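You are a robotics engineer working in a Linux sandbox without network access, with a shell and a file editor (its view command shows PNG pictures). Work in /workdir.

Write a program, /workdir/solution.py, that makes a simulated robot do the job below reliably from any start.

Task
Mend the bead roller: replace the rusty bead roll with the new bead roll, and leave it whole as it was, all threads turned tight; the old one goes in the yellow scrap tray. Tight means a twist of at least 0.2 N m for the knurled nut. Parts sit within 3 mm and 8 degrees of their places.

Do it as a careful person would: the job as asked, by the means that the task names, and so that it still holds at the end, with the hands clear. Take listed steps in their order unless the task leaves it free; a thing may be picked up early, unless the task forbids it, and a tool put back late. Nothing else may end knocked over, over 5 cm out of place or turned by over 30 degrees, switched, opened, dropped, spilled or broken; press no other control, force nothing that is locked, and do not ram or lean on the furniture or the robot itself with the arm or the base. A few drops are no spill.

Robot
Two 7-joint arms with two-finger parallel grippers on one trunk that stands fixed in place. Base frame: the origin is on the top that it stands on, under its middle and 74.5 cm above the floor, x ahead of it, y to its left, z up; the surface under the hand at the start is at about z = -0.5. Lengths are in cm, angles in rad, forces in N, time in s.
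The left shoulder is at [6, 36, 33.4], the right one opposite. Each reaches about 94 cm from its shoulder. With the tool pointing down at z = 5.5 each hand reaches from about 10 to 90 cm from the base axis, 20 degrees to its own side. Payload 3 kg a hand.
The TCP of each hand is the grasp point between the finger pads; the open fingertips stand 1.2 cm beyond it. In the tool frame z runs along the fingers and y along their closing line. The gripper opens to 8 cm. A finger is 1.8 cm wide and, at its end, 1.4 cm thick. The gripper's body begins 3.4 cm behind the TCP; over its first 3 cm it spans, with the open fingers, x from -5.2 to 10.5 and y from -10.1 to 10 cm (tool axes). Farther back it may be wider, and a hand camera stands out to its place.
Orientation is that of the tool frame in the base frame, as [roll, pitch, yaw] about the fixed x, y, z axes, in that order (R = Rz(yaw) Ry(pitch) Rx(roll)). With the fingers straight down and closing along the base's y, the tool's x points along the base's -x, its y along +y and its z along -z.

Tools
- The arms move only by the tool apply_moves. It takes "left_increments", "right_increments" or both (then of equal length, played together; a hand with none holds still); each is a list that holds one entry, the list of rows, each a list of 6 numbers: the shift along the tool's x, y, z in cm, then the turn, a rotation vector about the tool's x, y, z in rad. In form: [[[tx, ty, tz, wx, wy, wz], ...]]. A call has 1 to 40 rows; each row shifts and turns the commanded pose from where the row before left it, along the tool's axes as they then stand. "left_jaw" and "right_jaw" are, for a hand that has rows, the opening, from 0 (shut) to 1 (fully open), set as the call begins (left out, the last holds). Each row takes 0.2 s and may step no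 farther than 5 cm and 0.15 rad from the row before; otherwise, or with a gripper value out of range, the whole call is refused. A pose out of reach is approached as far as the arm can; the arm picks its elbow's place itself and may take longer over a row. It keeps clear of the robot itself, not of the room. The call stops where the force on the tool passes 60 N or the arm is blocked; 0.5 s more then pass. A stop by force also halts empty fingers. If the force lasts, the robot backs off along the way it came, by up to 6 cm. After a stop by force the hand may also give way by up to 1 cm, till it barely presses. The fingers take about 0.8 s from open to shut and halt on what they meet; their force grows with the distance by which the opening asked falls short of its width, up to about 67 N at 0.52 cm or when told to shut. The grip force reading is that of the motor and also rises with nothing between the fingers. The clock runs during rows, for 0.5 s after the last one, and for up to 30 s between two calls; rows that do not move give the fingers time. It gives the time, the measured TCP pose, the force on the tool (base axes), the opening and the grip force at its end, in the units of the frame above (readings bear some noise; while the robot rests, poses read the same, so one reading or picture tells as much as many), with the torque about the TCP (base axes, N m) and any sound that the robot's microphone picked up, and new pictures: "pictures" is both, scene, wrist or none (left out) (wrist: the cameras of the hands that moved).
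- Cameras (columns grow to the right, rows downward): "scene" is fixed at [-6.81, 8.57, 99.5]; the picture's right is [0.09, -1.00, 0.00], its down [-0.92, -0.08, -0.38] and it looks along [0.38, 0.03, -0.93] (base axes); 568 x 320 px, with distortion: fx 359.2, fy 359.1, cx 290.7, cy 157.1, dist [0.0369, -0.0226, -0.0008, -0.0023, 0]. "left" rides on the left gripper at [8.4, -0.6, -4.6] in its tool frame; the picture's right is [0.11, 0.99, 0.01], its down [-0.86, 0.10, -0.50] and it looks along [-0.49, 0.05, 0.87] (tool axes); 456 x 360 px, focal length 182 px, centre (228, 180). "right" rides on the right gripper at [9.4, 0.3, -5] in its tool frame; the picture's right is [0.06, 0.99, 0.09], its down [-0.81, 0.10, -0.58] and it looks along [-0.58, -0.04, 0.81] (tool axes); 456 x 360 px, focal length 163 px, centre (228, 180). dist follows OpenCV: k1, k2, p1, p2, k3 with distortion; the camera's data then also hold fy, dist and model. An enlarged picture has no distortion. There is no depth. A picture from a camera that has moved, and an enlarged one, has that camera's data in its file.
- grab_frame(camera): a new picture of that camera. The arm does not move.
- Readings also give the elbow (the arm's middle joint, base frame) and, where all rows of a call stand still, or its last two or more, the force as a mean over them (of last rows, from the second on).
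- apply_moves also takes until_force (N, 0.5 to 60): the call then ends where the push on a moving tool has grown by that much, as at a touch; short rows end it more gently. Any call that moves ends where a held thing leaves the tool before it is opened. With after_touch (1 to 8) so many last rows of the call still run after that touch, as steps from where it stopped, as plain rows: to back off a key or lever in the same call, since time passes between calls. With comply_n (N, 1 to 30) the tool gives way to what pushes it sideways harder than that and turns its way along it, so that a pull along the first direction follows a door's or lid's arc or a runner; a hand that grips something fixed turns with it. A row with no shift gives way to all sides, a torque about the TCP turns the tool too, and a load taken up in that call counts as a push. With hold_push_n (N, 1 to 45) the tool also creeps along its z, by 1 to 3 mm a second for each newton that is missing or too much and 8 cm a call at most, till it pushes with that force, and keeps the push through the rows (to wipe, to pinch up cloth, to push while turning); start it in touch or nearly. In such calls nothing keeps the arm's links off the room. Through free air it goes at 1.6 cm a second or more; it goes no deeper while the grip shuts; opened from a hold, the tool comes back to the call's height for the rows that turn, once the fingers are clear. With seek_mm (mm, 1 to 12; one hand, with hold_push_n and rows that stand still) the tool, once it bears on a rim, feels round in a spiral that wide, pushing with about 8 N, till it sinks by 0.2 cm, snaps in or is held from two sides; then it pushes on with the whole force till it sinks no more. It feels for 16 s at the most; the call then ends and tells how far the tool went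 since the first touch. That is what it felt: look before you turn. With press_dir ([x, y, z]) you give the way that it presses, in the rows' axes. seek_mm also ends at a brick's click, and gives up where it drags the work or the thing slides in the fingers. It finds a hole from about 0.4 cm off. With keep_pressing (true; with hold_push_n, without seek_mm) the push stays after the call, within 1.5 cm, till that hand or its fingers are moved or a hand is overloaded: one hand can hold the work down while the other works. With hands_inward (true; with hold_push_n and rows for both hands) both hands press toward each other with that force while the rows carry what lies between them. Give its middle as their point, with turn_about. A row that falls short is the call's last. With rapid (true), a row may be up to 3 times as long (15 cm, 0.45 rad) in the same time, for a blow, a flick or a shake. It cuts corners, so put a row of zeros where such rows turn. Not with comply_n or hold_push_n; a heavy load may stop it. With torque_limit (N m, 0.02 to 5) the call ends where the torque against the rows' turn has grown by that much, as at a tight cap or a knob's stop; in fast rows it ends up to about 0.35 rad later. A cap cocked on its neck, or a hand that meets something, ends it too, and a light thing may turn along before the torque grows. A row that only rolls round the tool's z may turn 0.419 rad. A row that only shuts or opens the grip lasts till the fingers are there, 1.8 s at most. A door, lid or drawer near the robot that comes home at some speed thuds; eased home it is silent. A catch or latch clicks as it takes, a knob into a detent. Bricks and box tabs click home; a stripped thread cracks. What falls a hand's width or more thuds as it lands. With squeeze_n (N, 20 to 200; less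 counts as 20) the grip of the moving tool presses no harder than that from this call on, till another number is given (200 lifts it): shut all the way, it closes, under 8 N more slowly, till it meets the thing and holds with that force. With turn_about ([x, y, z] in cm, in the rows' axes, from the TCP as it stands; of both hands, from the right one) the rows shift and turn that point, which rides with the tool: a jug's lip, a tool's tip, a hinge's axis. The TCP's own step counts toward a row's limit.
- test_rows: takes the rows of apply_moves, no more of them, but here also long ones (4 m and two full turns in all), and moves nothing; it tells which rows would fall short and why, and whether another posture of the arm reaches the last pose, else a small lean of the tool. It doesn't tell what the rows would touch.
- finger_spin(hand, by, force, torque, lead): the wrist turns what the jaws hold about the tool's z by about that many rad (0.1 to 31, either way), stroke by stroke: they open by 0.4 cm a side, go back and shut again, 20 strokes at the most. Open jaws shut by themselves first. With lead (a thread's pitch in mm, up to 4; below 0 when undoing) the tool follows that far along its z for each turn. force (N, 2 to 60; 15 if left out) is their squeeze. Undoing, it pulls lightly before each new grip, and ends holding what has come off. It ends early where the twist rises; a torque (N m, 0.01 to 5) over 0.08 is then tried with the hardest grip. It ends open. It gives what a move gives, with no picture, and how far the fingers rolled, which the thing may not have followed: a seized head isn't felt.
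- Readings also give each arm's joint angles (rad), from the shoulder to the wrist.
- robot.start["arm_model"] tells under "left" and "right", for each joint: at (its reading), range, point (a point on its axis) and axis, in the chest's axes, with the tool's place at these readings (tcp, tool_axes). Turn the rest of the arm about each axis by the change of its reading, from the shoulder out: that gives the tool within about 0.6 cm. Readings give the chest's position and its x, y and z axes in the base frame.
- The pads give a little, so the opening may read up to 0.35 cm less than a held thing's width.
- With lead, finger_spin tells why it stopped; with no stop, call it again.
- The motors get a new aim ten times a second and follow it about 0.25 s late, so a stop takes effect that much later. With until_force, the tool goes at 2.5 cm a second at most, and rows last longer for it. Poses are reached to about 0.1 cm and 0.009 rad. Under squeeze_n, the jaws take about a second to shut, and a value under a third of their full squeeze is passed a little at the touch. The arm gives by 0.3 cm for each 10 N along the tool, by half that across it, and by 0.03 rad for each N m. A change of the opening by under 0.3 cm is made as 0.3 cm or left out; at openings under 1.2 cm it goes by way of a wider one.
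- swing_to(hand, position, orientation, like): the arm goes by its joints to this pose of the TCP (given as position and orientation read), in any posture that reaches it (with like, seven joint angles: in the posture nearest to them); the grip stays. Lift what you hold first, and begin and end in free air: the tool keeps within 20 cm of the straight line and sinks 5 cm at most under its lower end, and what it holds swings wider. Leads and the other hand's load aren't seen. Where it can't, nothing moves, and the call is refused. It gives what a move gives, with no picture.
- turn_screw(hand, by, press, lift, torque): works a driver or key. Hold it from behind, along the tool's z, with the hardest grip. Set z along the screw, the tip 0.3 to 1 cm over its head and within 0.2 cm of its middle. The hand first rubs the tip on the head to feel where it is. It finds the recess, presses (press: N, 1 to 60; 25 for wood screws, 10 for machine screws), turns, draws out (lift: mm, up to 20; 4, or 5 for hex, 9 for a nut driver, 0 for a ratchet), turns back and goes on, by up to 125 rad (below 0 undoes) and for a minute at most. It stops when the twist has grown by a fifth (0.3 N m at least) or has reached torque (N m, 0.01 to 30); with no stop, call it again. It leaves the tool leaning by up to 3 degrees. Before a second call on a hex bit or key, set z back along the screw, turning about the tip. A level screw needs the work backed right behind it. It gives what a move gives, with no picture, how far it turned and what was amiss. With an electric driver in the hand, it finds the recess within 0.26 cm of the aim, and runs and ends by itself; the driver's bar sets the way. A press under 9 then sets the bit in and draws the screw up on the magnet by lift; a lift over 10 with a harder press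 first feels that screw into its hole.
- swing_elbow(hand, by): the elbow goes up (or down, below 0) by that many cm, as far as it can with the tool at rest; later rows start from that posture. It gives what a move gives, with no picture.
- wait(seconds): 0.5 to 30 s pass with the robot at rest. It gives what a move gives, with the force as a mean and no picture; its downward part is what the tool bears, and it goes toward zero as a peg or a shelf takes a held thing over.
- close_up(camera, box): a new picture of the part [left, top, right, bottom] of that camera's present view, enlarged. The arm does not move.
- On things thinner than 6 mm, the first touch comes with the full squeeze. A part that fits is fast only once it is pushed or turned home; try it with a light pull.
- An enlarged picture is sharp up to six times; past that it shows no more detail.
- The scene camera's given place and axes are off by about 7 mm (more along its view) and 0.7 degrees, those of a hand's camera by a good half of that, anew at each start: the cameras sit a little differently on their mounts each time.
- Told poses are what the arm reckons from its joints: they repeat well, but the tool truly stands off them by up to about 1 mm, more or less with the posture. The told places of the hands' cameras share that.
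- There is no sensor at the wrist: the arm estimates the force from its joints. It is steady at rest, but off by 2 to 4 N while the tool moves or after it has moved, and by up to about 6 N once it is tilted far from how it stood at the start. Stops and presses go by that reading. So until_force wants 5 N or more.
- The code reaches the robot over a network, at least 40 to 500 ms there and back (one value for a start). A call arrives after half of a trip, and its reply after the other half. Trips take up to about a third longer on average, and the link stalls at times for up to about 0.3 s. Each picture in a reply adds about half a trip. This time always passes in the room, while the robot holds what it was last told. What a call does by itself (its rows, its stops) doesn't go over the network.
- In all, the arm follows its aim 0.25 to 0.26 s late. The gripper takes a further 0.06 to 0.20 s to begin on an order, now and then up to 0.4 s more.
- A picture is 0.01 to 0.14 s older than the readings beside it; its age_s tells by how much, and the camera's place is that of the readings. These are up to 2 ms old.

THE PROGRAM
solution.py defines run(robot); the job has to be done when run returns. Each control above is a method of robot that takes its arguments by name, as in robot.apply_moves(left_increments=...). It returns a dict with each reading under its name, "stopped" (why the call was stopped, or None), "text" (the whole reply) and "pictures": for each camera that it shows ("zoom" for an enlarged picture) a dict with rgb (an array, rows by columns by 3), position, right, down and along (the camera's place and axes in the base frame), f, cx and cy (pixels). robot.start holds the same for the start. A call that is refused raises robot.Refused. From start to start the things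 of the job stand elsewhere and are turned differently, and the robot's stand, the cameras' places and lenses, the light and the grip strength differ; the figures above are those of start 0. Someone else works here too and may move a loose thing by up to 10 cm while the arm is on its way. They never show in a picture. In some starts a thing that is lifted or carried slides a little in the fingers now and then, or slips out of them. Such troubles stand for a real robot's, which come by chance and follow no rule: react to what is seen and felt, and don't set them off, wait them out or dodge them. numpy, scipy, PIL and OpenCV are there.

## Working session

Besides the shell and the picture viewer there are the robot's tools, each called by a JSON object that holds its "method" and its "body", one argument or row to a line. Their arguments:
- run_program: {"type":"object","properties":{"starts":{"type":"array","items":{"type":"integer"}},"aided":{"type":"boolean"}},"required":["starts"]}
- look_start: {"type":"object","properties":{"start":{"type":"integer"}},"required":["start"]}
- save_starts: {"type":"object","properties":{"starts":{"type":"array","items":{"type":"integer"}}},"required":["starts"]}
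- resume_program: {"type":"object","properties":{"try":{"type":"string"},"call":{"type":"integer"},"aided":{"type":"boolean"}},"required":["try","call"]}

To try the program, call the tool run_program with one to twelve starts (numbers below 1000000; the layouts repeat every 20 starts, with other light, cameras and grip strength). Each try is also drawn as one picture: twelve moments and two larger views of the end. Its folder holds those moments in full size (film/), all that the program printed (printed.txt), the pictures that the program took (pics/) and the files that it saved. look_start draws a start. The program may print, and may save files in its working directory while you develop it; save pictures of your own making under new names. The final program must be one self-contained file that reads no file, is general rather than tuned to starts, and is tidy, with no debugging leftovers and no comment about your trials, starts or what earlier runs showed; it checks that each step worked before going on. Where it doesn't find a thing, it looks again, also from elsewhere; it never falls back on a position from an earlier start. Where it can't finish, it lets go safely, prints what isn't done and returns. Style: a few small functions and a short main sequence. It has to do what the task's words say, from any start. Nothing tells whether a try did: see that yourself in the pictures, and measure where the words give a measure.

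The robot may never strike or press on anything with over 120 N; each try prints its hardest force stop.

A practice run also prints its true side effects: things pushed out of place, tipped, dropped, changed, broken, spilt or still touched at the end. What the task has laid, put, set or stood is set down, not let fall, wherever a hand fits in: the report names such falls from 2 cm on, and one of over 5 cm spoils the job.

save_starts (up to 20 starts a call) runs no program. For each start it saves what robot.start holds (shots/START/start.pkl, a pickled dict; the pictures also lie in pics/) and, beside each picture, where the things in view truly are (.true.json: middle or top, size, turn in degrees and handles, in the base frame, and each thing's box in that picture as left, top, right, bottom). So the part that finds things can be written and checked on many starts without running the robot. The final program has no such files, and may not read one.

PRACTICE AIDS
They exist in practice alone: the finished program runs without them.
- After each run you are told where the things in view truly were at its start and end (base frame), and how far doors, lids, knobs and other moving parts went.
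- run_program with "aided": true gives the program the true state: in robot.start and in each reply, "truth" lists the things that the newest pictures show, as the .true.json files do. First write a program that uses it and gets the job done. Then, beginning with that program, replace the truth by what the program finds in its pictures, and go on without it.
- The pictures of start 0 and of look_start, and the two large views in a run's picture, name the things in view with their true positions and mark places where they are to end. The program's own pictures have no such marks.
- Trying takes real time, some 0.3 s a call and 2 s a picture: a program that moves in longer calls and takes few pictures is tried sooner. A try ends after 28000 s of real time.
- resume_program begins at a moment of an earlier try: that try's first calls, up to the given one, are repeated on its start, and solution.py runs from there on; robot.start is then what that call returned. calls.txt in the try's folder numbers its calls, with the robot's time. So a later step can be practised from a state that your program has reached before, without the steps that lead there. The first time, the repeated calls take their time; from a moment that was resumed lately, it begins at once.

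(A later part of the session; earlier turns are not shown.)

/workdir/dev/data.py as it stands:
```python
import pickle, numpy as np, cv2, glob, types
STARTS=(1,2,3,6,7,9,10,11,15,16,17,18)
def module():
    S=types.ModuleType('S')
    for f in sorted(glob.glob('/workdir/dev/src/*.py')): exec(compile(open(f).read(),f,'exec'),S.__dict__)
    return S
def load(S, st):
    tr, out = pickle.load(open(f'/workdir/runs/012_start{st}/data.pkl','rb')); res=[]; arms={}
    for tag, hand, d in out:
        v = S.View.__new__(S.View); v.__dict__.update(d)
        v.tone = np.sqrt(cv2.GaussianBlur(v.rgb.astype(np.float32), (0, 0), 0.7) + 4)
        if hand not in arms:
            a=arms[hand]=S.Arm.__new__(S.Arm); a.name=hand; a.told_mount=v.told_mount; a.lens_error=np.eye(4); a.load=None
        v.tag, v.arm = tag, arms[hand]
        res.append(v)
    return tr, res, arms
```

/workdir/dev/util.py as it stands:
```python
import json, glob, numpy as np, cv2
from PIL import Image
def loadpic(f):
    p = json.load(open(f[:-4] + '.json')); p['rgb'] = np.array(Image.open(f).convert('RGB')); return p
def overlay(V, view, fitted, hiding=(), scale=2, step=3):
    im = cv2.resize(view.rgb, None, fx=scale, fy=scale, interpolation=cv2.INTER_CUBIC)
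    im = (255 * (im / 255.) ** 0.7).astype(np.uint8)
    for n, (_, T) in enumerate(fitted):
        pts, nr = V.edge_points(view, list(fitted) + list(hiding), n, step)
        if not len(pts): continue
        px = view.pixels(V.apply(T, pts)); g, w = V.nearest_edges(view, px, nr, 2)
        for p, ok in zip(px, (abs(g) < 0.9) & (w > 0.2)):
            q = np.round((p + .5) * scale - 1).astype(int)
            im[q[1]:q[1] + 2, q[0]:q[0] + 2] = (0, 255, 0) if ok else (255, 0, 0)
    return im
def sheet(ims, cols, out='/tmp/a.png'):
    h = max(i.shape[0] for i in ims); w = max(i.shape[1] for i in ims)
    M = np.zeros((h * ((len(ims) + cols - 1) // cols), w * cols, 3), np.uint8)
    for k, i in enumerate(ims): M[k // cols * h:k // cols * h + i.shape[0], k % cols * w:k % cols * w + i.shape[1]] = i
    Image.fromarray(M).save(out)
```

```bash
cd /workdir && cat dev/src/5_moves.py dev/src/6_steps.py
```

```text
# ---------------------------------------------------------------- getting about and looking

def cheapest(prices, surcharge):
    """The least sum of price and surcharge, and its index. Only surcharges that may matter are worked out."""
    best = np.inf, 0
    for n in np.argsort(prices)[:200]:
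        if prices[n] < best[0]:
            best = min(best, (prices[n] + surcharge(n), n))
    return best


def hand_points(opening, load=None):
    """Points on the hand and on what it holds, in tool axes."""
    held = [apply(load.local, load.skin)] if load else []
    return np.vstack([HAND_SKIN] + [apply(jaw, FINGER_SKIN) for jaw in jaws(opening)] + held)


def crowding(scene, points, margin, but):
    """Zero where the points keep the margin from all things but one, and one where they touch."""
    return max(0, 1 - scene.clearance(points, [but]) / margin) ** 2


def travel(scene, arm, goal, **options):
    """Takes the hand to the goal by the lowest way that is clear, with the other arm out of the way."""
    if scene.at_work is not arm:
        travel(scene, scene.at_work, scene.at_work.lookouts[0])
        scene.at_work = arm
    ways, prices = [], []
    for top, bow in itertools.product(np.arange(min(arm.pose[2, 3], goal[2, 3], 42), 43, 3), (0, 6, -6, 12, -12)):
        up, over = (raised(T, max(0, top - T[2, 3])) for T in (arm.pose, goal))
        ways.append([up] + arm.path(up, over, bow=bow))
        prices.append(top + abs(bow) + 20 * arm.strain(np.array(ways[-1])).max() ** 2)
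    points = hand_points(max(arm.opening, options.get("opening", 0)), arm.load)
    way = ways[cheapest(prices, lambda n: 200 * max(crowding(scene, apply(T, points), 3, arm.load) for T in ways[n]))[1]]
    if not arm.follow(arm.path(arm.pose, way[0]) + way[1:] + arm.path(way[-1], goal), **options):
        raise Trouble(f"the {arm.name} arm was stopped on its way")


def find(scene, thing):
    """Looks for the thing from above where the hand is, then from elsewhere."""
    here = scene.at_work
    stations = [(here, raised(here.pose, max(0, min(12, 30 - here.pose[2, 3]))))]
    stations += [(arm, T) for arm in sorted(scene.arms, key=lambda arm: arm is not here) for T in arm.lookouts[::-1]]
    for arm, station in stations:
        travel(scene, arm, station)
        if scene.recognise([arm.look()], thing):
            return
    raise Trouble(f"the {thing.name} is nowhere to be seen")


def check(scene, *things):
    """Measures the things from where the hand is. One that has gone is found anew, and the step has to begin again."""
    arm = scene.at_work
    view = arm.look()
    for thing in things:
        if isinstance(thing, Part):
            leeway = {arm: HELD, scene.frame: SEATED}.get(thing.carrier, LOOSE)
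            views = [view, arm.look(apply(thing.pose, thing.corners))] if thing.span < 5 else [view]
        else:
            leeway, views = STANDING, [view]
        if not (scene.measure(views, thing, leeway) or scene.measure(views, thing, np.multiply(leeway, 3), WIDE)):
            if thing is not arm.load:
                find(scene, thing)
            raise Trouble(f"the {thing.name} was not where it had been")


def overlook(scene):
    """Takes both hands over the table. Gives the views of the table, and for each arm those of its fingers."""
    right, left = scene.arms
    views, fingers = [], {right: [], left: []}
    for arm in scene.arms:
        arm.move(raised(arm.pose, max(0, 35 - arm.pose[2, 3])))
    for arm, lookout, opening in ((right, 0, 8), (left, 1, 8), (left, 0, 3), (right, 1, 3)):
        arm.move(arm.lookouts[lookout], opening=opening)
        views.append(arm.look())
        fingers[arm].append(arm.look(apply(arm.pose, box(1, opening / 2 + 1.6, (-2, 1.2)))))
    return views, fingers


def size_up(scene, finger_views):
    """Looks at the roller from all round, and gives its size."""
    arm, frame, views = scene.arms[0], scene.frame, []
    above = apply(frame.pose, (0, 0, 18))
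    for twist, back in ((0, 8), (-2, 0), (0, 0), (2, 0)):
        travel(scene, arm, pointing(above, twist - arm.twist(pointing(above, 0))) @ pose((-back, 0, 0)), opening=5)
        views.append(arm.look(apply(frame.pose, frame.corners)))
    frame.reshape([piece * frame.span / 20 for piece in FRAME + [BAR[0] + (0, 0, 9.4)]])
    if not scene.measure([arm.look()] + views, frame, UNSIZED[:7] + (0,), WIDE):
        raise Trouble("the bead roller was not where it had been")
    calibrate_on_frame(frame, arm, finger_views, views)
    return frame.span / 20


def survey(scene):
    """Calibrates the cameras, finds everything on the table, and gives the parts."""
    views, fingers = overlook(scene)
    for arm in scene.arms:
        calibrate_on_fingers(arm, fingers[arm])
    for view in views:
        scene.note_mat(view)
    for thing in scene.things[:4]:
        if not scene.recognise(views, thing, UNSIZED) and thing in (scene.frame, scene.tray):
            find(scene, thing)
    size = size_up(scene, fingers[scene.arms[0]])
    scene.frame.reshape([piece * size for piece in FRAME])
    scene.height = scene.frame.pose[2, 3]
    for thing in set(scene.stands) & set(scene.known()):
        thing.put(raised(thing.pose, scene.height - thing.pose[2, 3]))
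    nuts, bar, keepers, old, new = make_parts(size)
    if not scene.recognise(views, new):
        find(scene, new)
    for part in (*nuts, bar, *keepers, old):
        part.put(scene.frame.pose @ part.seat, scene.frame)
    scene.things += [*nuts, bar, *keepers, old, new]
    return nuts, bar, keepers, old, new


# ---------------------------------------------------------------- taking and putting

SLACK = 1.2
YAWS = np.arange(24) * np.pi / 12


def best_hand(scene, arm, hands, part, twist=None, prices=0, load=None):
    """The cost and the index of the easiest of these poses for a hand round the part, with the twist if one is given."""
    points = hand_points(part.width + SLACK, load)
    prices = prices + 10 * arm.strain(hands) ** 2 + 10 * lean(hands) ** 2
    prices += 0.1 * abs(arm.twist(hands)) if twist is None else 8 * abs(arm.twist(hands) - twist)
    return cheapest(prices, lambda n: 30 * crowding(scene, apply(hands[n], points), 0.8, part))


def choose_grip(scene, part, goal, twist):
    """The arm and the grip that best suit the part both where it is and at the goal."""
    options = []
    for arm, grip in itertools.product(scene.arms, part.grips):
        hands = part.pose @ part.turns @ grip
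        cost, n = best_hand(scene, arm, hands, part, twist)
        cost += best_hand(scene, arm, goal @ part.turns @ grip, part)[0] + abs(grip[0, 3]) + 2 * (arm.side > 0)
        options.append((cost, arm, part.turns[n] @ grip))
    return min(options, key=lambda option: option[0])[1:]


def reach_for(scene, part, goal, twist=None):
    """Brings an open hand round the part. Gives the arm and its grip."""
    arm, grip = choose_grip(scene, part, goal, twist)
    near = [thing for thing in scene.stands if thing.local is not None and thing.distance([place(part.pose)]) < 4]
    travel(scene, arm, drawn_back(part.pose @ grip, 7), opening=part.width + SLACK)
    check(scene, *near, part)
    arm.move(drawn_back(part.pose @ grip, 3))
    check(scene, *near, part)
    if not arm.follow([drawn_back(part.pose @ grip, by) for by in np.linspace(2.5, 0, 6)], until_force=8):
        if norm(place(arm.pose) - place(part.pose @ grip)) > 0.4:
            arm.move(drawn_back(arm.pose, 5))
            raise Trouble(f"the fingers met something on their way to the {part.name}")
    return arm, grip


def let_go(arm, part):
    arm.follow([arm.pose, drawn_back(arm.pose, 2), drawn_back(arm.pose, 4)], opening=part.width + SLACK)


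def shut_on(arm, part, rows=(), squeeze=60, **options):
    """Shuts the jaws on the part and runs the rows. Tells whether they ran to their end."""
    done = arm.play([STILL, *rows], opening=0, squeeze_n=squeeze, **options)
    if abs(arm.opening - part.width) > 0.55:
        let_go(arm, part)
        raise Trouble(f"the fingers missed the {part.name}")
    return done


def lift(arm, part, grip):
    """Draws up the part that the jaws have shut on, and so lined up between them."""
    miss = place(inv(arm.pose) @ part.pose @ grip)
    arm.load, part.carrier, part.local = part, arm, pose(miss * (1, 0, 1)) @ inv(grip)
    if not arm.move(raised(arm.pose, part.depth + 0.5), stride=0.5, until_force=15):
        let_go(arm, arm.unload())
        raise Trouble(f"the {part.name} does not come free")


def take(scene, part, goal):
    """Gives the arm that holds the part, picking it up first if need be."""
    if not isinstance(part.carrier, Arm):
        arm, grip = reach_for(scene, part, goal)
        shut_on(arm, part)
        lift(arm, part, grip)
    return part.carrier


def lower(arm, goal, height):
    """Lowers the held part from that height over its goal till it touches. Gives the height at which it did."""
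    hand = goal @ inv(arm.load.local)
    heights = [*np.arange(height, 0.5, -0.3), *np.arange(min(height, 0.4), -0.7, -0.12)]
    arm.follow([raised(hand, h) for h in heights], until_force=6)
    return arm.pose[2, 3] - hand[2, 3]


def set_down(scene, arm, spots, prices, *stands):
    """Sets the held part down on the best of the spots."""
    part = arm.load
    lies = [lie for lie in part.lies[0] @ part.turns if lie[0, 0] > 0.99 and lean(lie @ inv(part.local)) < 0.7]
    goals = np.vstack([spread(spots, YAWS, lie) for lie in lies])
    hands = raised(goals, 0.8) @ inv(part.local)
    prices = np.tile(np.repeat(prices, len(YAWS)), len(lies)) + abs(arm.twist(hands) - arm.twist(arm.pose))
    goal = goals[best_hand(scene, arm, hands, part, prices=prices, load=part)[1]]
    travel(scene, arm, raised(goal, 4) @ inv(part.local))
    check(scene, *stands, part)
    arm.move(raised(goal, 2) @ inv(part.local))
    if abs(lower(arm, goal, 1.7)) > 0.6:
        scene.room[norm(TABLE - place(goal)) < part.span / 2 + 3] = 0
        raise Trouble(f"something is under the {part.name}")
    let_go(arm, arm.unload())
    check(scene, part)


# ---------------------------------------------------------------- the steps of the job

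STROKE = 3.77


def seat_of(scene, part):
    return scene.frame.pose @ part.seat


def lay_aside(scene, part):
    """Lays the part on the bare mat, with room round it for a hand."""
    arm = take(scene, part, seat_of(scene, part))
    free = (TABLE % 3 == 0).all(axis=1) & (scene.room > part.span / 2 + 2) & (arm.side * TABLE[:, 1] > -25)
    spots = TABLE[free] + (0, 0, scene.height)
    prices = 0.1 * norm(spots - place(arm.pose))
    for thing in scene.known([part]):
        wish = 14 if np.ptp(thing.corners[:, 2]) > 5 else part.span / 2 + 5
        gaps = np.min([solid.distance(apply(inv(thing.pose), spots)) for solid in thing.solids], axis=0)
        prices += (wish - gaps).clip(0)
    set_down(scene, arm, spots, prices)


def scrap(scene, roll):
    tray = scene.tray
    arm = take(scene, roll, raised(tray.pose, 4))
    spots = scene.floor(apply(tray.pose, box((-2, 0, 2), (-1.5, 0, 1.5), [0])))
    set_down(scene, arm, spots, norm(spots - place(tray.pose)), tray)


def guide_in(scene, arm, part, depth, twist=None):
    """Lowers the held part to its seat, by sight and then by touch. Gives the height over it at which it stopped."""
    hands = seat_of(scene, part) @ part.turns @ inv(part.local)
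    turn = part.turns[best_hand(scene, arm, hands, part, twist)[1]]
    travel(scene, arm, raised(seat_of(scene, part) @ turn, part.depth + 3.5) @ inv(part.local))
    for height in (1.3, 0.5):
        check(scene, scene.frame, part)
        arm.move(raised(seat_of(scene, part) @ turn, part.depth + height) @ inv(part.local), stride=1)
    check(scene, scene.frame)
    return lower(arm, raised(seat_of(scene, part) @ turn, part.depth - depth), depth + 0.3)


def fit(scene, part):
    arm = take(scene, part, seat_of(scene, part))
    if abs(guide_in(scene, arm, part, part.depth)) > 0.4:
        arm.move(raised(arm.pose, part.depth + 1), stride=0.5)
        raise Trouble(f"the {part.name} has not gone home")
    let_go(arm, arm.unload(scene.frame))
    check_seated(scene, part)


def check_seated(scene, part):
    check(scene, scene.frame, part)
    if norm(place(part.local) - place(part.seat)) > 0.3:
        raise Trouble(f"the {part.name} is not in its seat")


def turning(angle, lead=PITCH):
    """Rows that roll the hand by that angle, tightening if it is positive, and follow the thread."""
    n = int(np.ceil(abs(angle) / 0.419))
    return [[0, 0, lead * angle / n / (2 * np.pi), 0, 0, angle / n]] * n


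def stroke(scene, arm, nut, angle, **options):
    """Grips the nut and turns it. Tells whether it turned all the way."""
    before = arm.twist(arm.pose)
    done = shut_on(arm, nut, turning(angle), **options)
    nut.local = raised(nut.local, (arm.twist(arm.pose) - before) * PITCH / (2 * np.pi))
    return done


def swing_back(arm, nut, twist):
    arm.play([STILL] + turning(float(arm.twist(arm.pose) - twist), 0), opening=nut.width + SLACK)


def holds_fast(arm):
    """Tries what the jaws hold with a light pull."""
    before = arm.pose[2, 3]
    arm.play([[0, 0, -0.3, 0, 0, 0]])
    if arm.pose[2, 3] - before > 0.15:
        return False
    arm.play([[0, 0, 0.3, 0, 0, 0]])
    return True


def unscrew(scene, nut):
    arm, grip = reach_for(scene, nut, nut.pose, -STROKE / 2)
    for n in range(16):
        stroke(scene, arm, nut, -STROKE, squeeze=30 if n else 60)
        if n >= 5 and not holds_fast(arm):
            nut.put(arm.pose @ inv(grip))
            return lift(arm, nut, grip)
        swing_back(arm, nut, -STROKE / 2)
    let_go(arm, nut)
    raise Trouble("the knurled nut does not come off")


def start_thread(scene, nut):
    arm = take(scene, nut, seat_of(scene, nut))
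    height = guide_in(scene, arm, nut, 0, STROKE / 2)
    if abs(height) < 0.45:
        arm.play(turning(STROKE), turn_about=place(nut.local).tolist())
    if abs(height) >= 0.45 or not holds_fast(arm):
        arm.move(raised(arm.pose, 2))
        raise Trouble("the knurled nut has not caught its thread")
    let_go(arm, arm.unload(scene.frame))
    nut.local = raised(nut.seat, nut.depth - 0.15)


def tighten(scene, nut):
    arm, _ = reach_for(scene, nut, nut.pose, STROKE / 2)
    while True:
        ran_freely = stroke(scene, arm, nut, STROKE, squeeze=20, torque_limit=0.3)
        swing_back(arm, nut, STROKE / 2)
        if nut.local[2, 3] - nut.seat[2, 3] < (-0.15 if ran_freely else 0.2):
            break
    for _ in range(4):
        arm.note(arm.robot.finger_spin(hand=arm.name, by=4, lead=10 * PITCH, torque=0.45, force=50))
        if arm.stopped:
            break
    tight = "torque asked for" in (arm.stopped or "")
    let_go(arm, nut)
    check_seated(scene, nut)
    if not tight:
        raise Trouble("the knurled nut is not tight")


def attempt(step, scene, *parts):
    for tries_left in reversed(range(6)):
        try:
            return step(scene, *parts)
        except Trouble as trouble:
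            if not tries_left:
                raise
            print(f"Trying again: {trouble}.")


def run(robot):
    scene, steps = Scene(robot), []
    try:
        nuts, bar, keepers, old, new = attempt(survey, scene)
        steps += [(step, nut) for nut in nuts for step in (unscrew, lay_aside)]
        steps += [(lay_aside, part) for part in (bar, *keepers)] + [(scrap, old)]
        steps += [(fit, part) for part in (new, *keepers, bar)]
        steps += [(step, nut) for nut in nuts for step in (start_thread, tighten)]
        while steps:
            attempt(steps[0][0], scene, steps[0][1])
            del steps[0]
        print("The bead roller is mended.")
    except (Trouble, robot.Refused) as trouble:
        left = ", ".join(f"{step.__name__.replace('_', ' ')} ({part.name})" for step, part in steps)
        print(f"Giving up: {trouble}. Not done: {left or 'the whole job'}.")
    travel(scene, scene.at_work, scene.at_work.lookouts[0])
```

```bash
cd /workdir && cat dev/debug.py dev/replay.py dev/edit.py dev/build.py; ls runs | tail -20; ls runs/014_start2 | grep -v '^m[0-9]' | head -40
```

```text
# ================================================================ debugging wrapper (development only)
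import time as _time, pickle as _pickle, traceback as _tb
np.set_printoptions(precision=2, suppress=True, linewidth=200)
_D = dict(clock=0, calls=0, truth=[], n=0, depth=0, pics=0)
_LOG = open('log.txt', 'w')
def _log(*a):
    print('%6.1f %3d' % (_D['clock'], _D['calls']), ' ' * _D['depth'], *a, file=_LOG, flush=True)
_NAMES = {'bead roller': 'bead roller frame', 'keeper': 'bearing keeper', 'rusty roll': 'rusty bead roll', 'new roll': 'new bead roll', 'leaflet': 'bead roller leaflet'}
def _err(thing):
    c = apply(thing.pose, thing.corners.mean(axis=0))
    ts = [t for t in _D['truth'] if t['name'] == _NAMES.get(thing.name, thing.name) and 'centre' in t]
    if not ts: return ''
    t = min(ts, key=lambda t: norm(c - t['centre']))
    return 'ERR %s yaw %.0f tilt %s/%.0f' % (c - t['centre'], np.degrees(wrap(2 * (heading(thing.pose) - np.radians(t['yaw']))) / 2), t['tilt'], np.degrees(np.arccos(min(1, abs(thing.pose[2, 2])))))
class _Robot:
    def __init__(s, r): s.r = r; s.start = r.start; s.Refused = r.Refused
    def __getattr__(s, k):
        f = getattr(s.r, k)
        def g(**kw):
            r = f(**kw); _D['calls'] += 1; _D['clock'] = r.get('clock', _D['clock'])
            if r.get('pictures'): _D['pics'] += 1; _D['truth'] = r.get('truth') or []
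            else:
                h = kw.get('hand') or ('left' if 'left_increments' in kw else 'right')
                if h + '_position' in r:
                    rows = kw.get(h + '_increments', [[]])[0]
                    _log('.', k[:6], h[0], len(rows), {a: (round(b, 2) if isinstance(b, float) else b) for a, b in kw.items() if 'incr' not in a and a not in ('hand', 'turn_about')} or '', np.array(r[h + '_position']), 'F', np.array(r[h + '_ft_force']), 'Mz', r[h + '_moment'][2], 'w', r[h + '_gripper_width'], 'q', np.array(r[h + '_joint angles']), (r['stopped'] or '')[:150], r.get('fingers rolled', ''), *[l for l in r['text'].split('\n') if 'sound' in l or 'heard' in l or 'short' in l])
            return r
        return g
def _trace(name):
    f = globals()[name]
    def g(*a, **k):
        _log('>', name, *[x.name for x in a if isinstance(x, (Thing, Arm))]); _D['depth'] += 1
        try:
            r = f(*a, **k)
            if isinstance(r, (bool, float, np.floating)): _log('=', name, round(r, 3))
            return r
        except Trouble as t:
            if not hasattr(t, 'told'): t.told = 1; _log('!! TROUBLE', t)
            raise
        finally: _D['depth'] -= 1
    g.__name__ = name; globals()[name] = g
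for _n in 'survey size_up unscrew lay_aside scrap fit start_thread tighten find reach_for lift lower holds_fast guide_in set_down stand_up'.split():
    if _n in globals(): _trace(_n)
_borne = borne_out
def borne_out(*a):
    _D['scores'] = a; return _borne(*a)
_support = support
def support(view, things, which):
    _D['last'] = view, things; return _support(view, things, which)
def _overlay(view, things, name):
    im = (255 * (view.rgb / 255.) ** 0.7).astype(np.uint8)
    pts, nr = edge_points(view, things, 0, 3)
    if len(pts):
        px = view.pixels(apply(things[0][1], pts)); g, w = nearest_edges(view, px, nr, 3)
        for p, ok in zip(px.round().astype(int), (abs(g) < 1.2) & (w > 0.2)): im[p[1], p[0]] = (0, 255, 0) if ok else (255, 0, 0)
    cv2.imwrite(name, im[..., ::-1], [cv2.IMWRITE_JPEG_QUALITY, 92])
_measure = Scene.measure
def _m(self, views, thing, leeway, reaches=NEAR):
    before = thing.local.copy(); t = _time.process_time()
    ok = _measure(self, views, thing, leeway, reaches); _D['n'] += 1
    d = inv(before) @ thing.local
    _log('m%03d' % _D['n'], thing.name, 'OK' if ok else 'NO', getattr(thing.carrier, 'name', '-')[:5], 'sc', np.array(_D['scores'][:2], float), 'd', place(thing.local) - place(before), np.round(turn_of(d), 3).tolist(), _err(thing), '%.1fs' % (_time.process_time() - t))
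    _overlay(*_D['last'], 'm%03d.jpg' % _D['n'])
    return ok
Scene.measure = _m
_choose = choose_grip
def choose_grip(scene, part, *a):
    t = _time.process_time(); arm, grip = _choose(scene, part, *a); h = part.pose @ grip
    _log('grip', arm.name, place(h), 'in part', place(grip), 'lean %.2f twist %.2f strain %.2f clear %.2f' % (lean(h), arm.twist(h), arm.strain(h), scene.clearance(apply(h, hand_points(part.width + SLACK)), [part])), '%.1fs' % (_time.process_time() - t))
    return arm, grip
_attempt = attempt
def attempt(step, scene, *parts):
    _D['scene'] = scene
    robots = [a.robot for a in scene.arms]
    for a in scene.arms: a.robot = None
    try:
        state = dict(things=[(t.name, [s.points for s in t.solids], getattr(t.carrier, 'name', None), t.local) for t in scene.things], arms=[(a.mount, a.told_mounts, a.lens.f, a.lens.centre, a.lens.size) for a in scene.arms], at_work=scene.at_work.name, rest={k: v for k, v in scene.__dict__.items() if isinstance(v, (float, np.ndarray))}, table=getattr(getattr(scene, 'table', None), 'points', None))
        _pickle.dump(state, open('state%03d.pkl' % _D['calls'], 'wb'))
    finally:
        for a, r in zip(scene.arms, robots): a.robot = r
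    return _attempt(step, scene, *parts)
_run = run
def run(robot):
    t = _time.time()
    try: _run(_Robot(robot))
    except Exception: _log(_tb.format_exc()); print(_tb.format_exc()[-700:])
    print('clock %.0f calls %d pics %d real %.0f cpu %.0f' % (_D['clock'], _D['calls'], _D['pics'], _time.time() - t, _time.process_time()))
"""offline: rebuild scene + views from a run folder"""
import sys; sys.path.insert(0,'/workdir/dev')
import data, pickle, glob, time, json, numpy as np
from util import *
S=data.module(); globals().update({k:v for k,v in S.__dict__.items() if k[0]!='_'})
np.set_printoptions(precision=3,suppress=True,linewidth=200)
def state(run,n=None):
    fs=sorted(glob.glob(f'/workdir/runs/{run}/state*.pkl'))
    return pickle.load(open(fs[-1] if n is None else f'/workdir/runs/{run}/state{n:03d}.pkl','rb'))
def arms_of(st):
    out=[]
    for name,(mount,told,*_) in zip(('right','left'),st['arms']):
        a=Arm.__new__(Arm); a.name=name; a.mount=mount; a.told_mounts=list(told); a.load=None; a.side=1 if name=='left' else -1
        a.shoulder=np.array([6,36*a.side,33.4]); a.opening=4; out.append(a)
    return out
def view_of(run,pic,arm,opening=4):
    p=loadpic(f'/workdir/runs/{run}/pics/{pic}.png'); arm.opening=opening
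    told=pose(p['position'],np.column_stack([p[k] for k in ('right','down','along')]))
    arm.pose=told@inv(np.mean(arm.told_mounts,axis=0)); return View(p,arm)
def sub(p,a,b,c):
    p='/workdir/dev/src/'+p; s=open(p).read(); i=s.index(a); j=s.index(b,i) if b else len(s); open(p,'w').write(s[:i]+c+s[j:])
def rep(p,a,c):
    p='/workdir/dev/src/'+p; s=open(p).read(); assert s.count(a)==1,(a,s.count(a)); open(p,'w').write(s.replace(a,c))
import sys,glob
fs=sorted(glob.glob('/workdir/dev/src/*.py'))+['/workdir/dev/%s.py'%a for a in sys.argv[1:]]
s=''.join(open(f).read() for f in fs); compile(s,'solution.py','exec'); open('/workdir/solution.py','w').write(s); print(s.count('\n'),'lines')
011_start2
011_start3
011_start5
012_start1
012_start10
012_start11
012_start15
012_start16
012_start17
012_start18
012_start2
012_start3
012_start6
012_start7
012_start9
013_start0
014_start0
014_start1
014_start2
014_start3
calls.txt
film
film.png
log.txt
pics
printed.txt
solution.py
state000.pkl
state023.pkl
state051.pkl
state059.pkl
state095.pkl
state103.pkl
state116.pkl
state133.pkl
state150.pkl
state164.pkl
state181.pkl
state211.pkl
state232.pkl
state248.pkl
state270.pkl
state299.pkl
state321.pkl
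```

```bash
cd /workdir && grep -n -i "104\|force" runs/014_start2/log.txt | cut -c1-220 | head -20; grep -n "^ *22[0-9]\|^ *23[0-3]" runs/014_start2/calls.txt | cut -c1-250 | head -20
```

```text
29:  46.3  30    . apply_ r 6 {'until_force': 8} [20.3   8.62 11.34] F [ 1.2 -0.1  0.5] Mz 0.13 w 3.95 q [ 0.76  0.21  0.48  2.5  -0.21  0.46  1.27]  
57: 100.5  51    . apply_ r 3 {'until_force': 15} [20.31  8.59 13.58] F [ 0.5 -0.1 -0.4] Mz -0.06 w 2.69 q [ 0.04  0.35  1.17  2.48 -0.58  0.61 -2.25]  
60: 104.5  52    . apply_ r 15  [ 45.04 -23.89   5.48] F [-1.1 -0.4 -0.3] Mz -0.02 w 2.69 q [-0.73  0.44  0.84  2.6  -0.97  0.4  -1.89]  
61: 104.5  54    m011 knurled nut OK right sc [0.88 1.  ] d [ 0.07 -0.    0.1 ] [-0.005, -0.0, -0.0] ERR [ 0.02 -0.05 -0.11] yaw -56 tilt 0/0 0.1s
64: 108.4  56     . apply_ r 14 {'until_force': 6} [ 44.89 -24.08   1.49] F [-0.8  0.1  2. ] Mz 0.19 w 2.69 q [-0.58  0.55  0.66  2.54 -1.16  0.36 -1.74] stopped in row 10 (right hand): the force on the tool changed by a
77: 119.1  66    . apply_ r 6 {'until_force': 8} [22.41 -6.54 11.17] F [ 0.8 -0.6  0.1] Mz 0.28 w 3.98 q [-1.32  0.15  2.29  2.92 -0.36  0.33  1.18]  
117: 189.2  95    . apply_ r 3 {'until_force': 15} [22.38 -6.54 13.6 ] F [-0.2  0.6 -0.2] Mz -0.21 w 2.69 q [-0.98  0.53  1.82  2.86 -0.94  0.65 -2.03]  
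124: 196.9 100     . apply_ r 14 {'until_force': 6} [ 41.96 -32.99   1.58] F [ 0.5 -0.1 -0.4] Mz 0.04 w 2.69 q [-1.12  0.65  0.9   2.63 -1.44  0.49 -1.53] stopped in row 11 (right hand): the force on the tool changed by 
131: 202.6 104    . apply_ r 12 {'right_jaw': 0.51} [21.32  0.87 17.  ] F [ 0.  -0.7  0.5] Mz 0.01 w 3.98 q [-1.11  0.21  2.24  2.71 -0.31  0.59 -0.33]  
135: 206.6 108    . apply_ r 6 {'until_force': 8} [21.3  1.1 10.1] F [0.3 0.3 1.2] Mz 0.13 w 3.98 q [-1.   -0.13  2.24  2.72  0.32  0.35 -0.76]  
138: 209.5 110    . apply_ r 5 {'until_force': 15} [21.25  0.99 12.1 ] F [ 0.8  0.6 -3.7] Mz -0.13 w 2.83 q [-0.93 -0.02  2.11  2.73  0.05  0.39 -0.57]  
144: 217.6 114     . apply_ r 14 {'until_force': 6} [ 54.05 -38.97   1.19] F [-0.1  0.2 -2.2] Mz -0.02 w 2.83 q [-0.81  0.64  0.61  2.33 -0.95  0.42  0.08] stopped in row 11 (right hand): the force on the tool changed by
157: 228.7 123    . apply_ r 6 {'until_force': 8} [20.63  5.64  8.79] F [1.  0.5 0.1] Mz -0.02 w 4.03 q [-1.02 -0.31  2.35  2.56  0.58  0.41 -0.9 ] stopped in row 6 (right hand): the force on the tool changed by as much 
160: 230.9 125    . apply_ r 3 {'until_force': 15} [20.69  5.62 10.24] F [ 0.5  0.4 -0.5] Mz -0.24 w 2.6 q [-0.96 -0.26  2.27  2.58  0.5   0.44 -0.84]  
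166: 240.2 130     . apply_ r 14 {'until_force': 6} [ 54.03 -23.96   2.22] F [0.2 0.1 1.3] Mz 0.24 w 2.6 q [-0.57  0.67  0.71  2.29 -0.96  0.53  0.13] stopped in row 11 (right hand): the force on the tool changed by as m
179: 249.0 140    . apply_ r 6 {'until_force': 8} [22.03 -3.83  8.83] F [ 0.   0.6 -0.8] Mz 0.29 w 3.89 q [-0.05  0.1   1.07  2.84 -0.33  0.26 -0.36]  
182: 251.4 142    . apply_ r 3 {'until_force': 15} [22.04 -3.81 10.24] F [ 0.4 -0.5 -1.2] Mz -0.15 w 2.6 q [-0.14 -0.05  1.3   2.85  0.18  0.3  -0.72]  
188: 260.5 147     . apply_ r 14 {'until_force': 6} [ 38.93 -45.02   2.24] F [ 0.3 -0.4 -0.5] Mz 0.01 w 2.6 q [-0.49  0.3   0.08  2.81 -0.61  0.05 -0.07] stopped in row 11 (right hand): the force on the tool changed by a
202: 274.2 156    . apply_ l 6 {'until_force': 8} [21.11  2.63  6.21] F [-0.8 -0.5  1.8] Mz 0.08 w 4.2 q [ 0.96  0.16  0.15  2.81 -0.12  0.17 -0.2 ]  
205: 277.7 158    . apply_ l 6 {'until_force': 15} [21.07  2.7   9.16] F [-1.8 -0.9 -4. ] Mz 0.16 w 2.97 q [ 0.93  0.04  0.21  2.83 -0.02  0.27 -0.27]  
220:220 365.1 s apply_moves
221:221 370.1 s apply_moves
222:222 370.2 s grab_frame
223:223 370.5 s close_up
224:224 371.8 s apply_moves
225:225 371.9 s grab_frame
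226:226 372.2 s close_up
227:227 373.3 s apply_moves
228:228 373.4 s grab_frame
229:229 375.9 s apply_moves
230:230 377.8 s apply_moves
231:231 377.9 s grab_frame
232:232 378.1 s close_up
233:233 382.4 s apply_moves
```

```bash
cd /workdir && awk '$2>=219 && $2<=233' runs/014_start2/log.txt | cut -c1-330; cat runs/014_start2/printed.txt | head; ls runs/014_start2/film; ls runs/014_start2/pics | grep -E '^(22|23)' 
```

```text
 363.9 219   . apply_ r 1 {'squeeze_n': 60, 'right_jaw': 0.0} [ 39.04 -45.01   2.09] F [ 0.7 -0.6  0.6] Mz 0.18 w 2.6 q [-0.7   0.34  0.21  2.77 -0.96  0.07  0.19]  
 363.9 219   > lift right keeper
 365.1 220    . apply_ r 3 {'until_force': 15} [ 39.05 -44.99   3.55] F [ 0.4  0.  -0.7] Mz -0.09 w 2.6 q [-0.81  0.28  0.33  2.8  -0.84  0.1   0.09]  
 365.1 220   > guide_in right keeper
 370.1 221    . apply_ r 17  [22.11 -3.77 13.17] F [ 1.2  0.6 -1. ] Mz 0.12 w 2.6 q [-0.12 -0.43  1.4   2.8   0.85  0.59 -1.2 ]  
 370.1 222    m068 bead roller OK - sc [0.88 0.69] d [0.01 0.03 0.01] [0.0, 0.0, -0.0] ERR [ 0.08  0.03 -0.16] yaw 0 tilt 0/0 0.1s
 370.1 223    m069 keeper OK right sc [0.96 1.  ] d [ 0.08  0.   -0.04] [0.0, -0.01, -0.0] ERR [ 0.04 -0.03 -0.07] yaw 0 tilt 0/1 0.1s
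 371.8 224    . apply_ r 3  [22.08 -3.64 10.92] F [ 1.2  0.1 -0.2] Mz 0.09 w 2.6 q [-0.3  -0.36  1.6   2.79  0.82  0.49 -1.18]  
 371.8 225    m070 bead roller OK - sc [0.88 0.66] d [-0.   -0.01  0.01] [0.0, 0.0, -0.0] ERR [ 0.08  0.02 -0.15] yaw 0 tilt 0/0 0.1s
 371.8 226    m071 keeper OK right sc [0.94 1.  ] d [-0.02 -0.   -0.01] [0.001, -0.009, -0.001] ERR [-0.02 -0.02 -0.13] yaw 0 tilt 1/1 0.1s
 373.3 227    . apply_ r 1  [22.05 -3.59 10.12] F [ 1.   0.2 -0.2] Mz 0.06 w 2.6 q [-0.39 -0.35  1.69  2.78  0.82  0.47 -1.17]  
 373.3 228    m072 bead roller OK - sc [0.88 0.68] d [ 0.01 -0.   -0.01] [0.0, 0.0, -0.0] ERR [ 0.09  0.01 -0.16] yaw 0 tilt 0/0 0.1s
 373.3 228    > lower right
 375.9 229     . apply_ r 13 {'until_force': 6} [21.99 -3.6   8.88] F [-1.   1.3 -1.3] Mz 0.03 w 2.6 q [-0.52 -0.34  1.84  2.77  0.86  0.43 -1.2 ] stopped in row 9 (right hand): the force on the tool passed its limit at 104 N (the readings are from after the stop); the commanded pose is now the m 
 375.9 229     = lower 0.215
 375.9 229    = guide_in 0.215
 377.8 230   . apply_ r 3 {'right_jaw': 0.48} [22.02 -3.55 12.85] F [ 0.4 -0.9  0.5] Mz 0.0 w 3.89 q [-0.14 -0.4   1.42  2.79  0.78  0.57 -1.14]  
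 377.8 231   m073 bead roller OK - sc [0.9  0.67] d [0.02 0.03 0.  ] [0.0, 0.0, -0.0] ERR [ 0.11 -0.06 -0.15] yaw 0 tilt 0/0 0.1s
 377.8 232   m074 keeper OK bead  sc [0.84 0.89] d [-0.04 -0.01 -0.22] [0.001, -0.003, 0.004] ERR [ 0.04  0.01 -0.1 ] yaw 0 tilt 0/0 0.1s
 377.8 232  > fit bridge bar
 377.8 232   > reach_for bridge bar
 377.8 232    grip right [ 54.   -38.98   1.14] in part [0.   0.   1.35] lean 0.01 twist -0.19 strain 0.00 clear 0.78 0.0s
 382.4 233    . apply_ r 15 {'right_jaw': 0.51} [ 53.85 -39.04   8.07] F [ 0.8  0.5 -0.3] Mz 0.15 w 3.89 q [-0.92  0.43  0.77  2.42 -0.66  0.48 -0.13]  
Trying again: the keeper was not where it had been.
The bead roller is mended.
clock 640 calls 351 pics 123 real 933 cpu 38
00_0s.png
01_28s.png
02_69s.png
03_95s.png
04_122s.png
05_155s.png
06_204s.png
07_256s.png
08_322s.png
09_398s.png
10_523s.png
11_640s.png
220_right.json
220_right.png
221_zoom.json
221_zoom.png
223_right.json
223_right.png
224_zoom.json
224_zoom.png
226_right.json
226_right.png
227_zoom.json
227_zoom.png
229_right.json
229_right.png
230_zoom.json
230_zoom.png
236_right.json
236_right.png
237_zoom.json
237_zoom.png
239_right.json
239_right.png
```

```bash
cd /workdir && cat dev/mont.py | head -20; python3 dev/mont.py /tmp/a.png 3 1.2 runs/014_start2/pics/{224_zoom,226_right,227_zoom,229_right,230_zoom,223_right}.png; cat runs/014_start2/pics/226_right.json | head -c 600; sed -n 1,3p runs/014_start2/calls.txt
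```

```text
import sys,glob,numpy as np
from PIL import Image, ImageDraw
out,cols,scale=sys.argv[1],int(sys.argv[2]),float(sys.argv[3])
fs=sys.argv[4:]
ims=[Image.open(f).convert('RGB') for f in fs]
ims=[i.resize((int(i.width*scale),int(i.height*scale)),Image.LANCZOS) for i in ims]
w=max(i.width for i in ims);h=max(i.height for i in ims)
M=Image.new('RGB',(w*cols,h*((len(ims)+cols-1)//cols)))
for k,(i,f) in enumerate(zip(ims,fs)):
    ImageDraw.Draw(i).text((2,2),'/'.join(f.split('/')[-3:]),fill=(255,0,255))
    M.paste(i,(w*(k%cols),h*(k//cols)))
M.save(out)
{"position": [52.87, -38.2, 14.18], "right": [-0.7455, 0.6661, -0.0201], "down": [0.5717, 0.6548, 0.4944], "along": [0.3424, 0.3571, -0.869], "f": 193.6, "cx": 228.0, "cy": 180.0, "age_s": 0.037}1 0.8 s apply_moves
2 1.6 s apply_moves
3 2.8 s apply_moves
```

View /tmp/a.png

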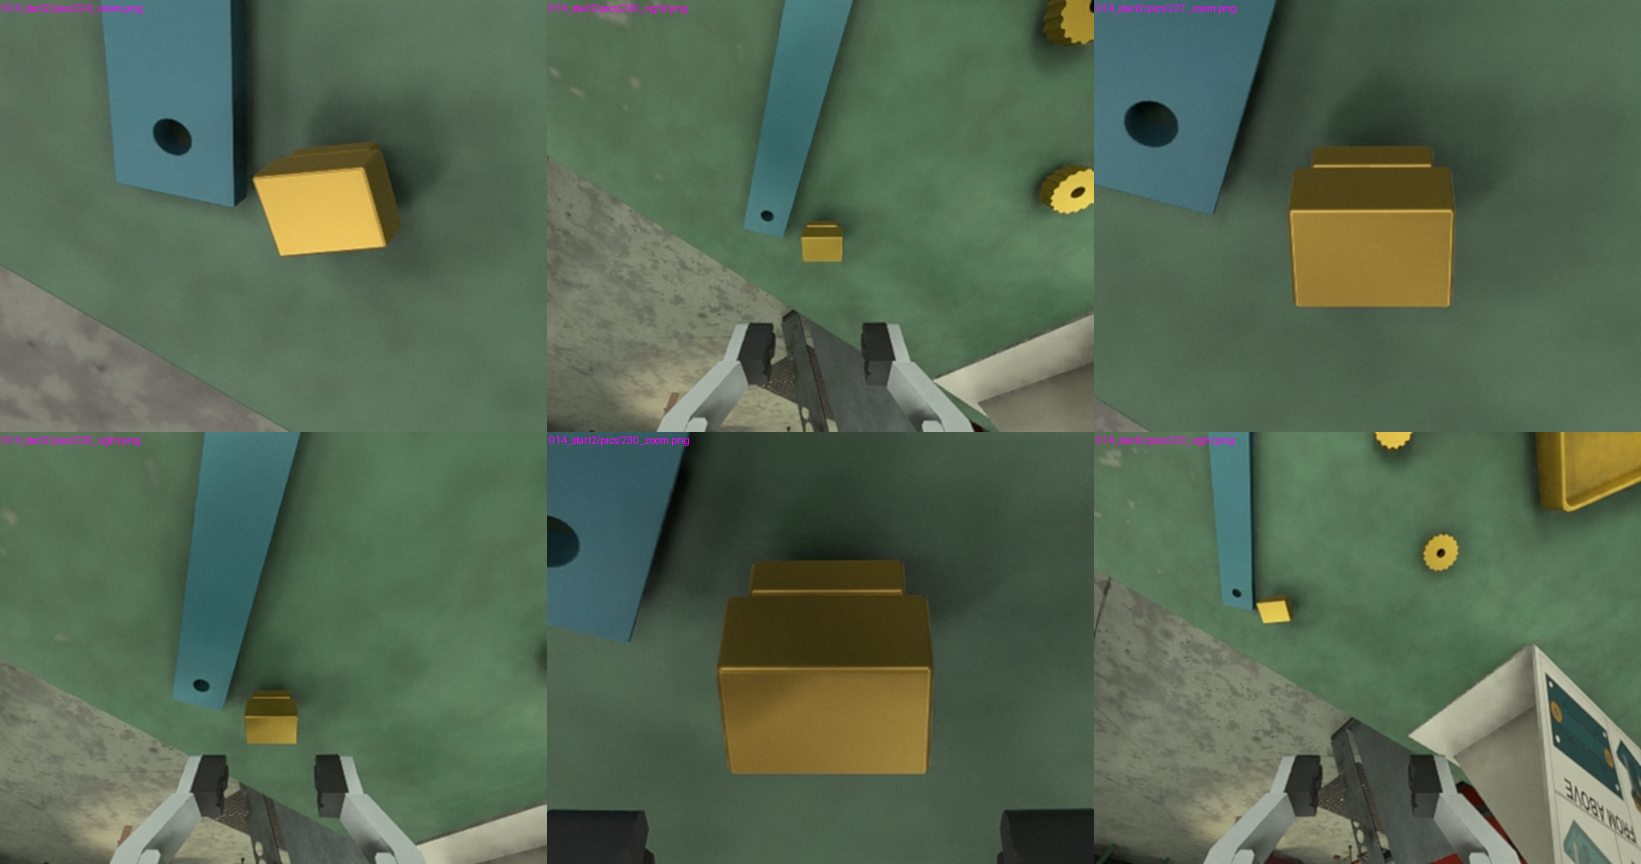

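```bash
cd /workdir && python3 dev/mont.py /tmp/a.png 3 1.2 runs/014_start2/m0{69,70,71,72,73,74}.jpg; grep -n "= lower\|= guide_in" runs/014_start[123]/log.txt | awk '{print $1,$3,$5,$6}' | grep lower | awk '{printf "%s %s %s; ", substr($1,6,10),$2,$4}'
```

```text
014_start1 64 -0.002; 014_start1 108 -0.026; 014_start1 122 -0.003; 014_start1 138 0.071; 014_start1 155 0.04; 014_start1 170 -0.036; 014_start1 187 0.033; 014_start1 207 0.205; 014_start1 228 0.116; 014_start1 245 0.025; 014_start1 265 0.138; 014_start1 320 0.14; 014_start2 56 0.006; 014_start2 100 0.008; 014_start2 114 0.024; 014_start2 130 0.074; 014_start2 147 0.075; 014_start2 162 -0.001; 014_start2 179 0.079; 014_start2 208 0.026; 014_start2 229 0.215; 014_start2 246 0.001; 014_start2 266 -0.083; 014_start2 317 -0.067; 014_start3 72 -0.04; 014_start3 124 -0.041; 014_start3 138 -0.081; 014_start3 154 -0.003; 014_start3 171 0.018; 014_start3 185 -0.027; 014_start3 203 0.066; 014_start3 224 0.074; 014_start3 245 0.067; 014_start3 262 0.051; 014_start3 282 0.196; 014_start3 339 0.148; 
```

View /tmp/a.png

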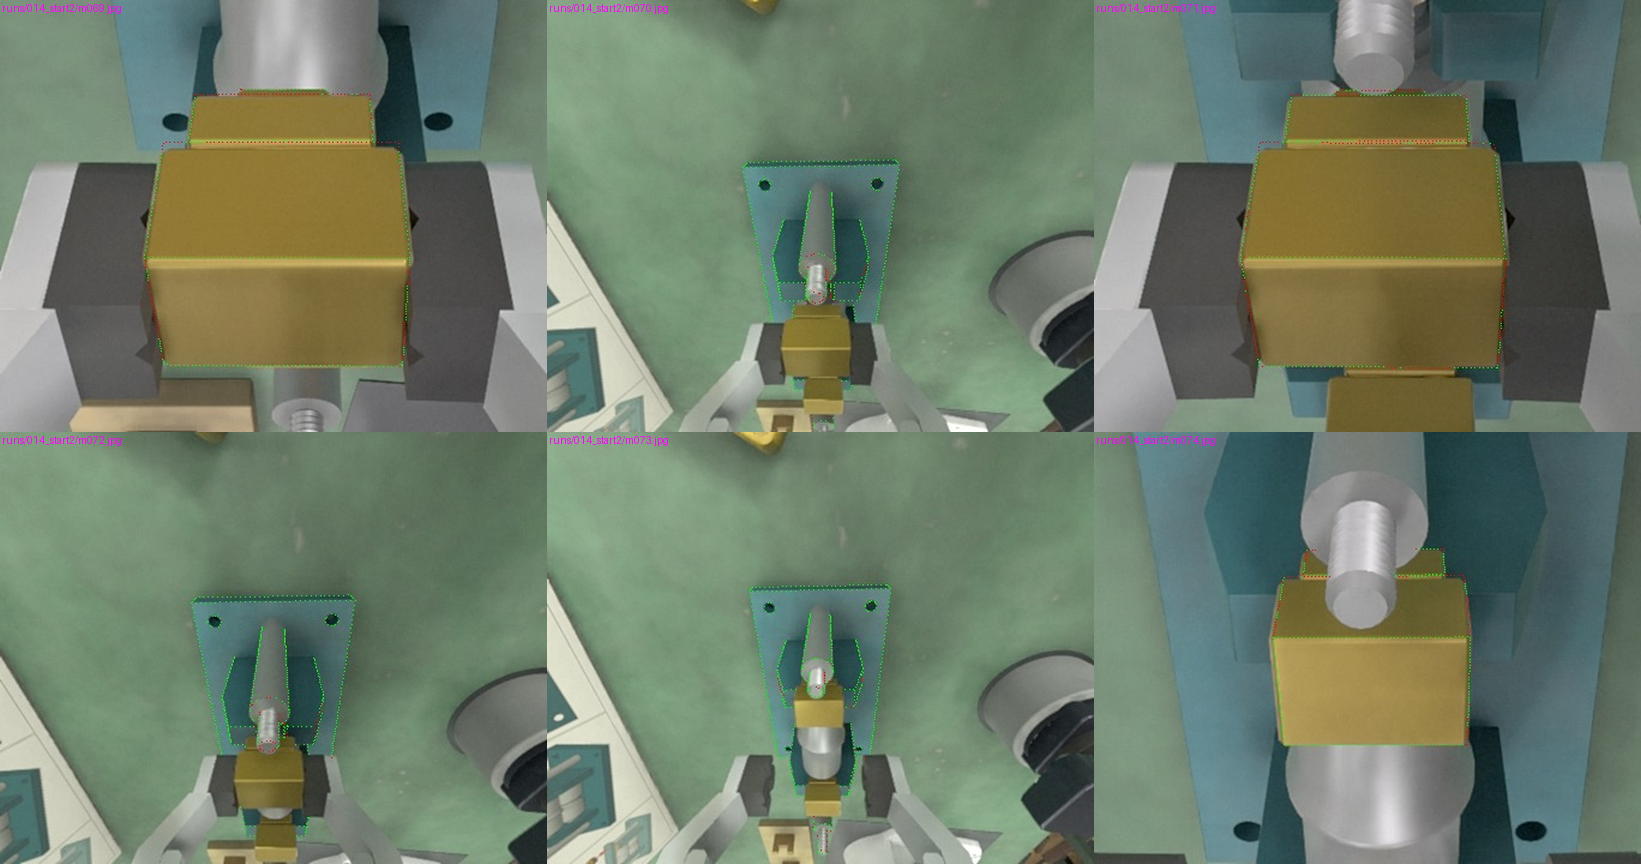

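```bash
cd /workdir && cat > solution.py <<'EOF'
import numpy as np
def run(robot):
    def mv(rows, **k):
        r = robot.apply_moves(right_increments=[rows], **k)
        print(np.round(r['right_position'],2), np.round(r['right_ft_force'],1), np.round(r['right_moment'],2), r['right_gripper_width'], (r['stopped'] or '')[:110])
        return r
    print(robot.start['right_position'], robot.start['right_joint angles'])
    z0 = robot.start['right_position'][2]
    for k in range(3):
        r = mv([[0,0,d,0,0,0] for d in [.2,.3,.3,.25]+[.12]*9], until_force=6)
        if k == 0: print(r['text'][:900])
        mv([[0,0,(r['right_position'][2]-z0)/3,0,0,0]]*3)
    print('slow')
    mv([[0,0,.3,0,0,0]]*3)
    for k in range(14):
        r = mv([[0,0,.06,0,0,0],[0]*6,[0]*6])
        if r['stopped'] or abs(r['right_ft_force'][2])>10: break
    robot.close_up(camera='right', box=[128,200,328,358])
    robot.close_up(camera='scene', box=[290,150,390,206])
EOF
```

```text
(no output)
```

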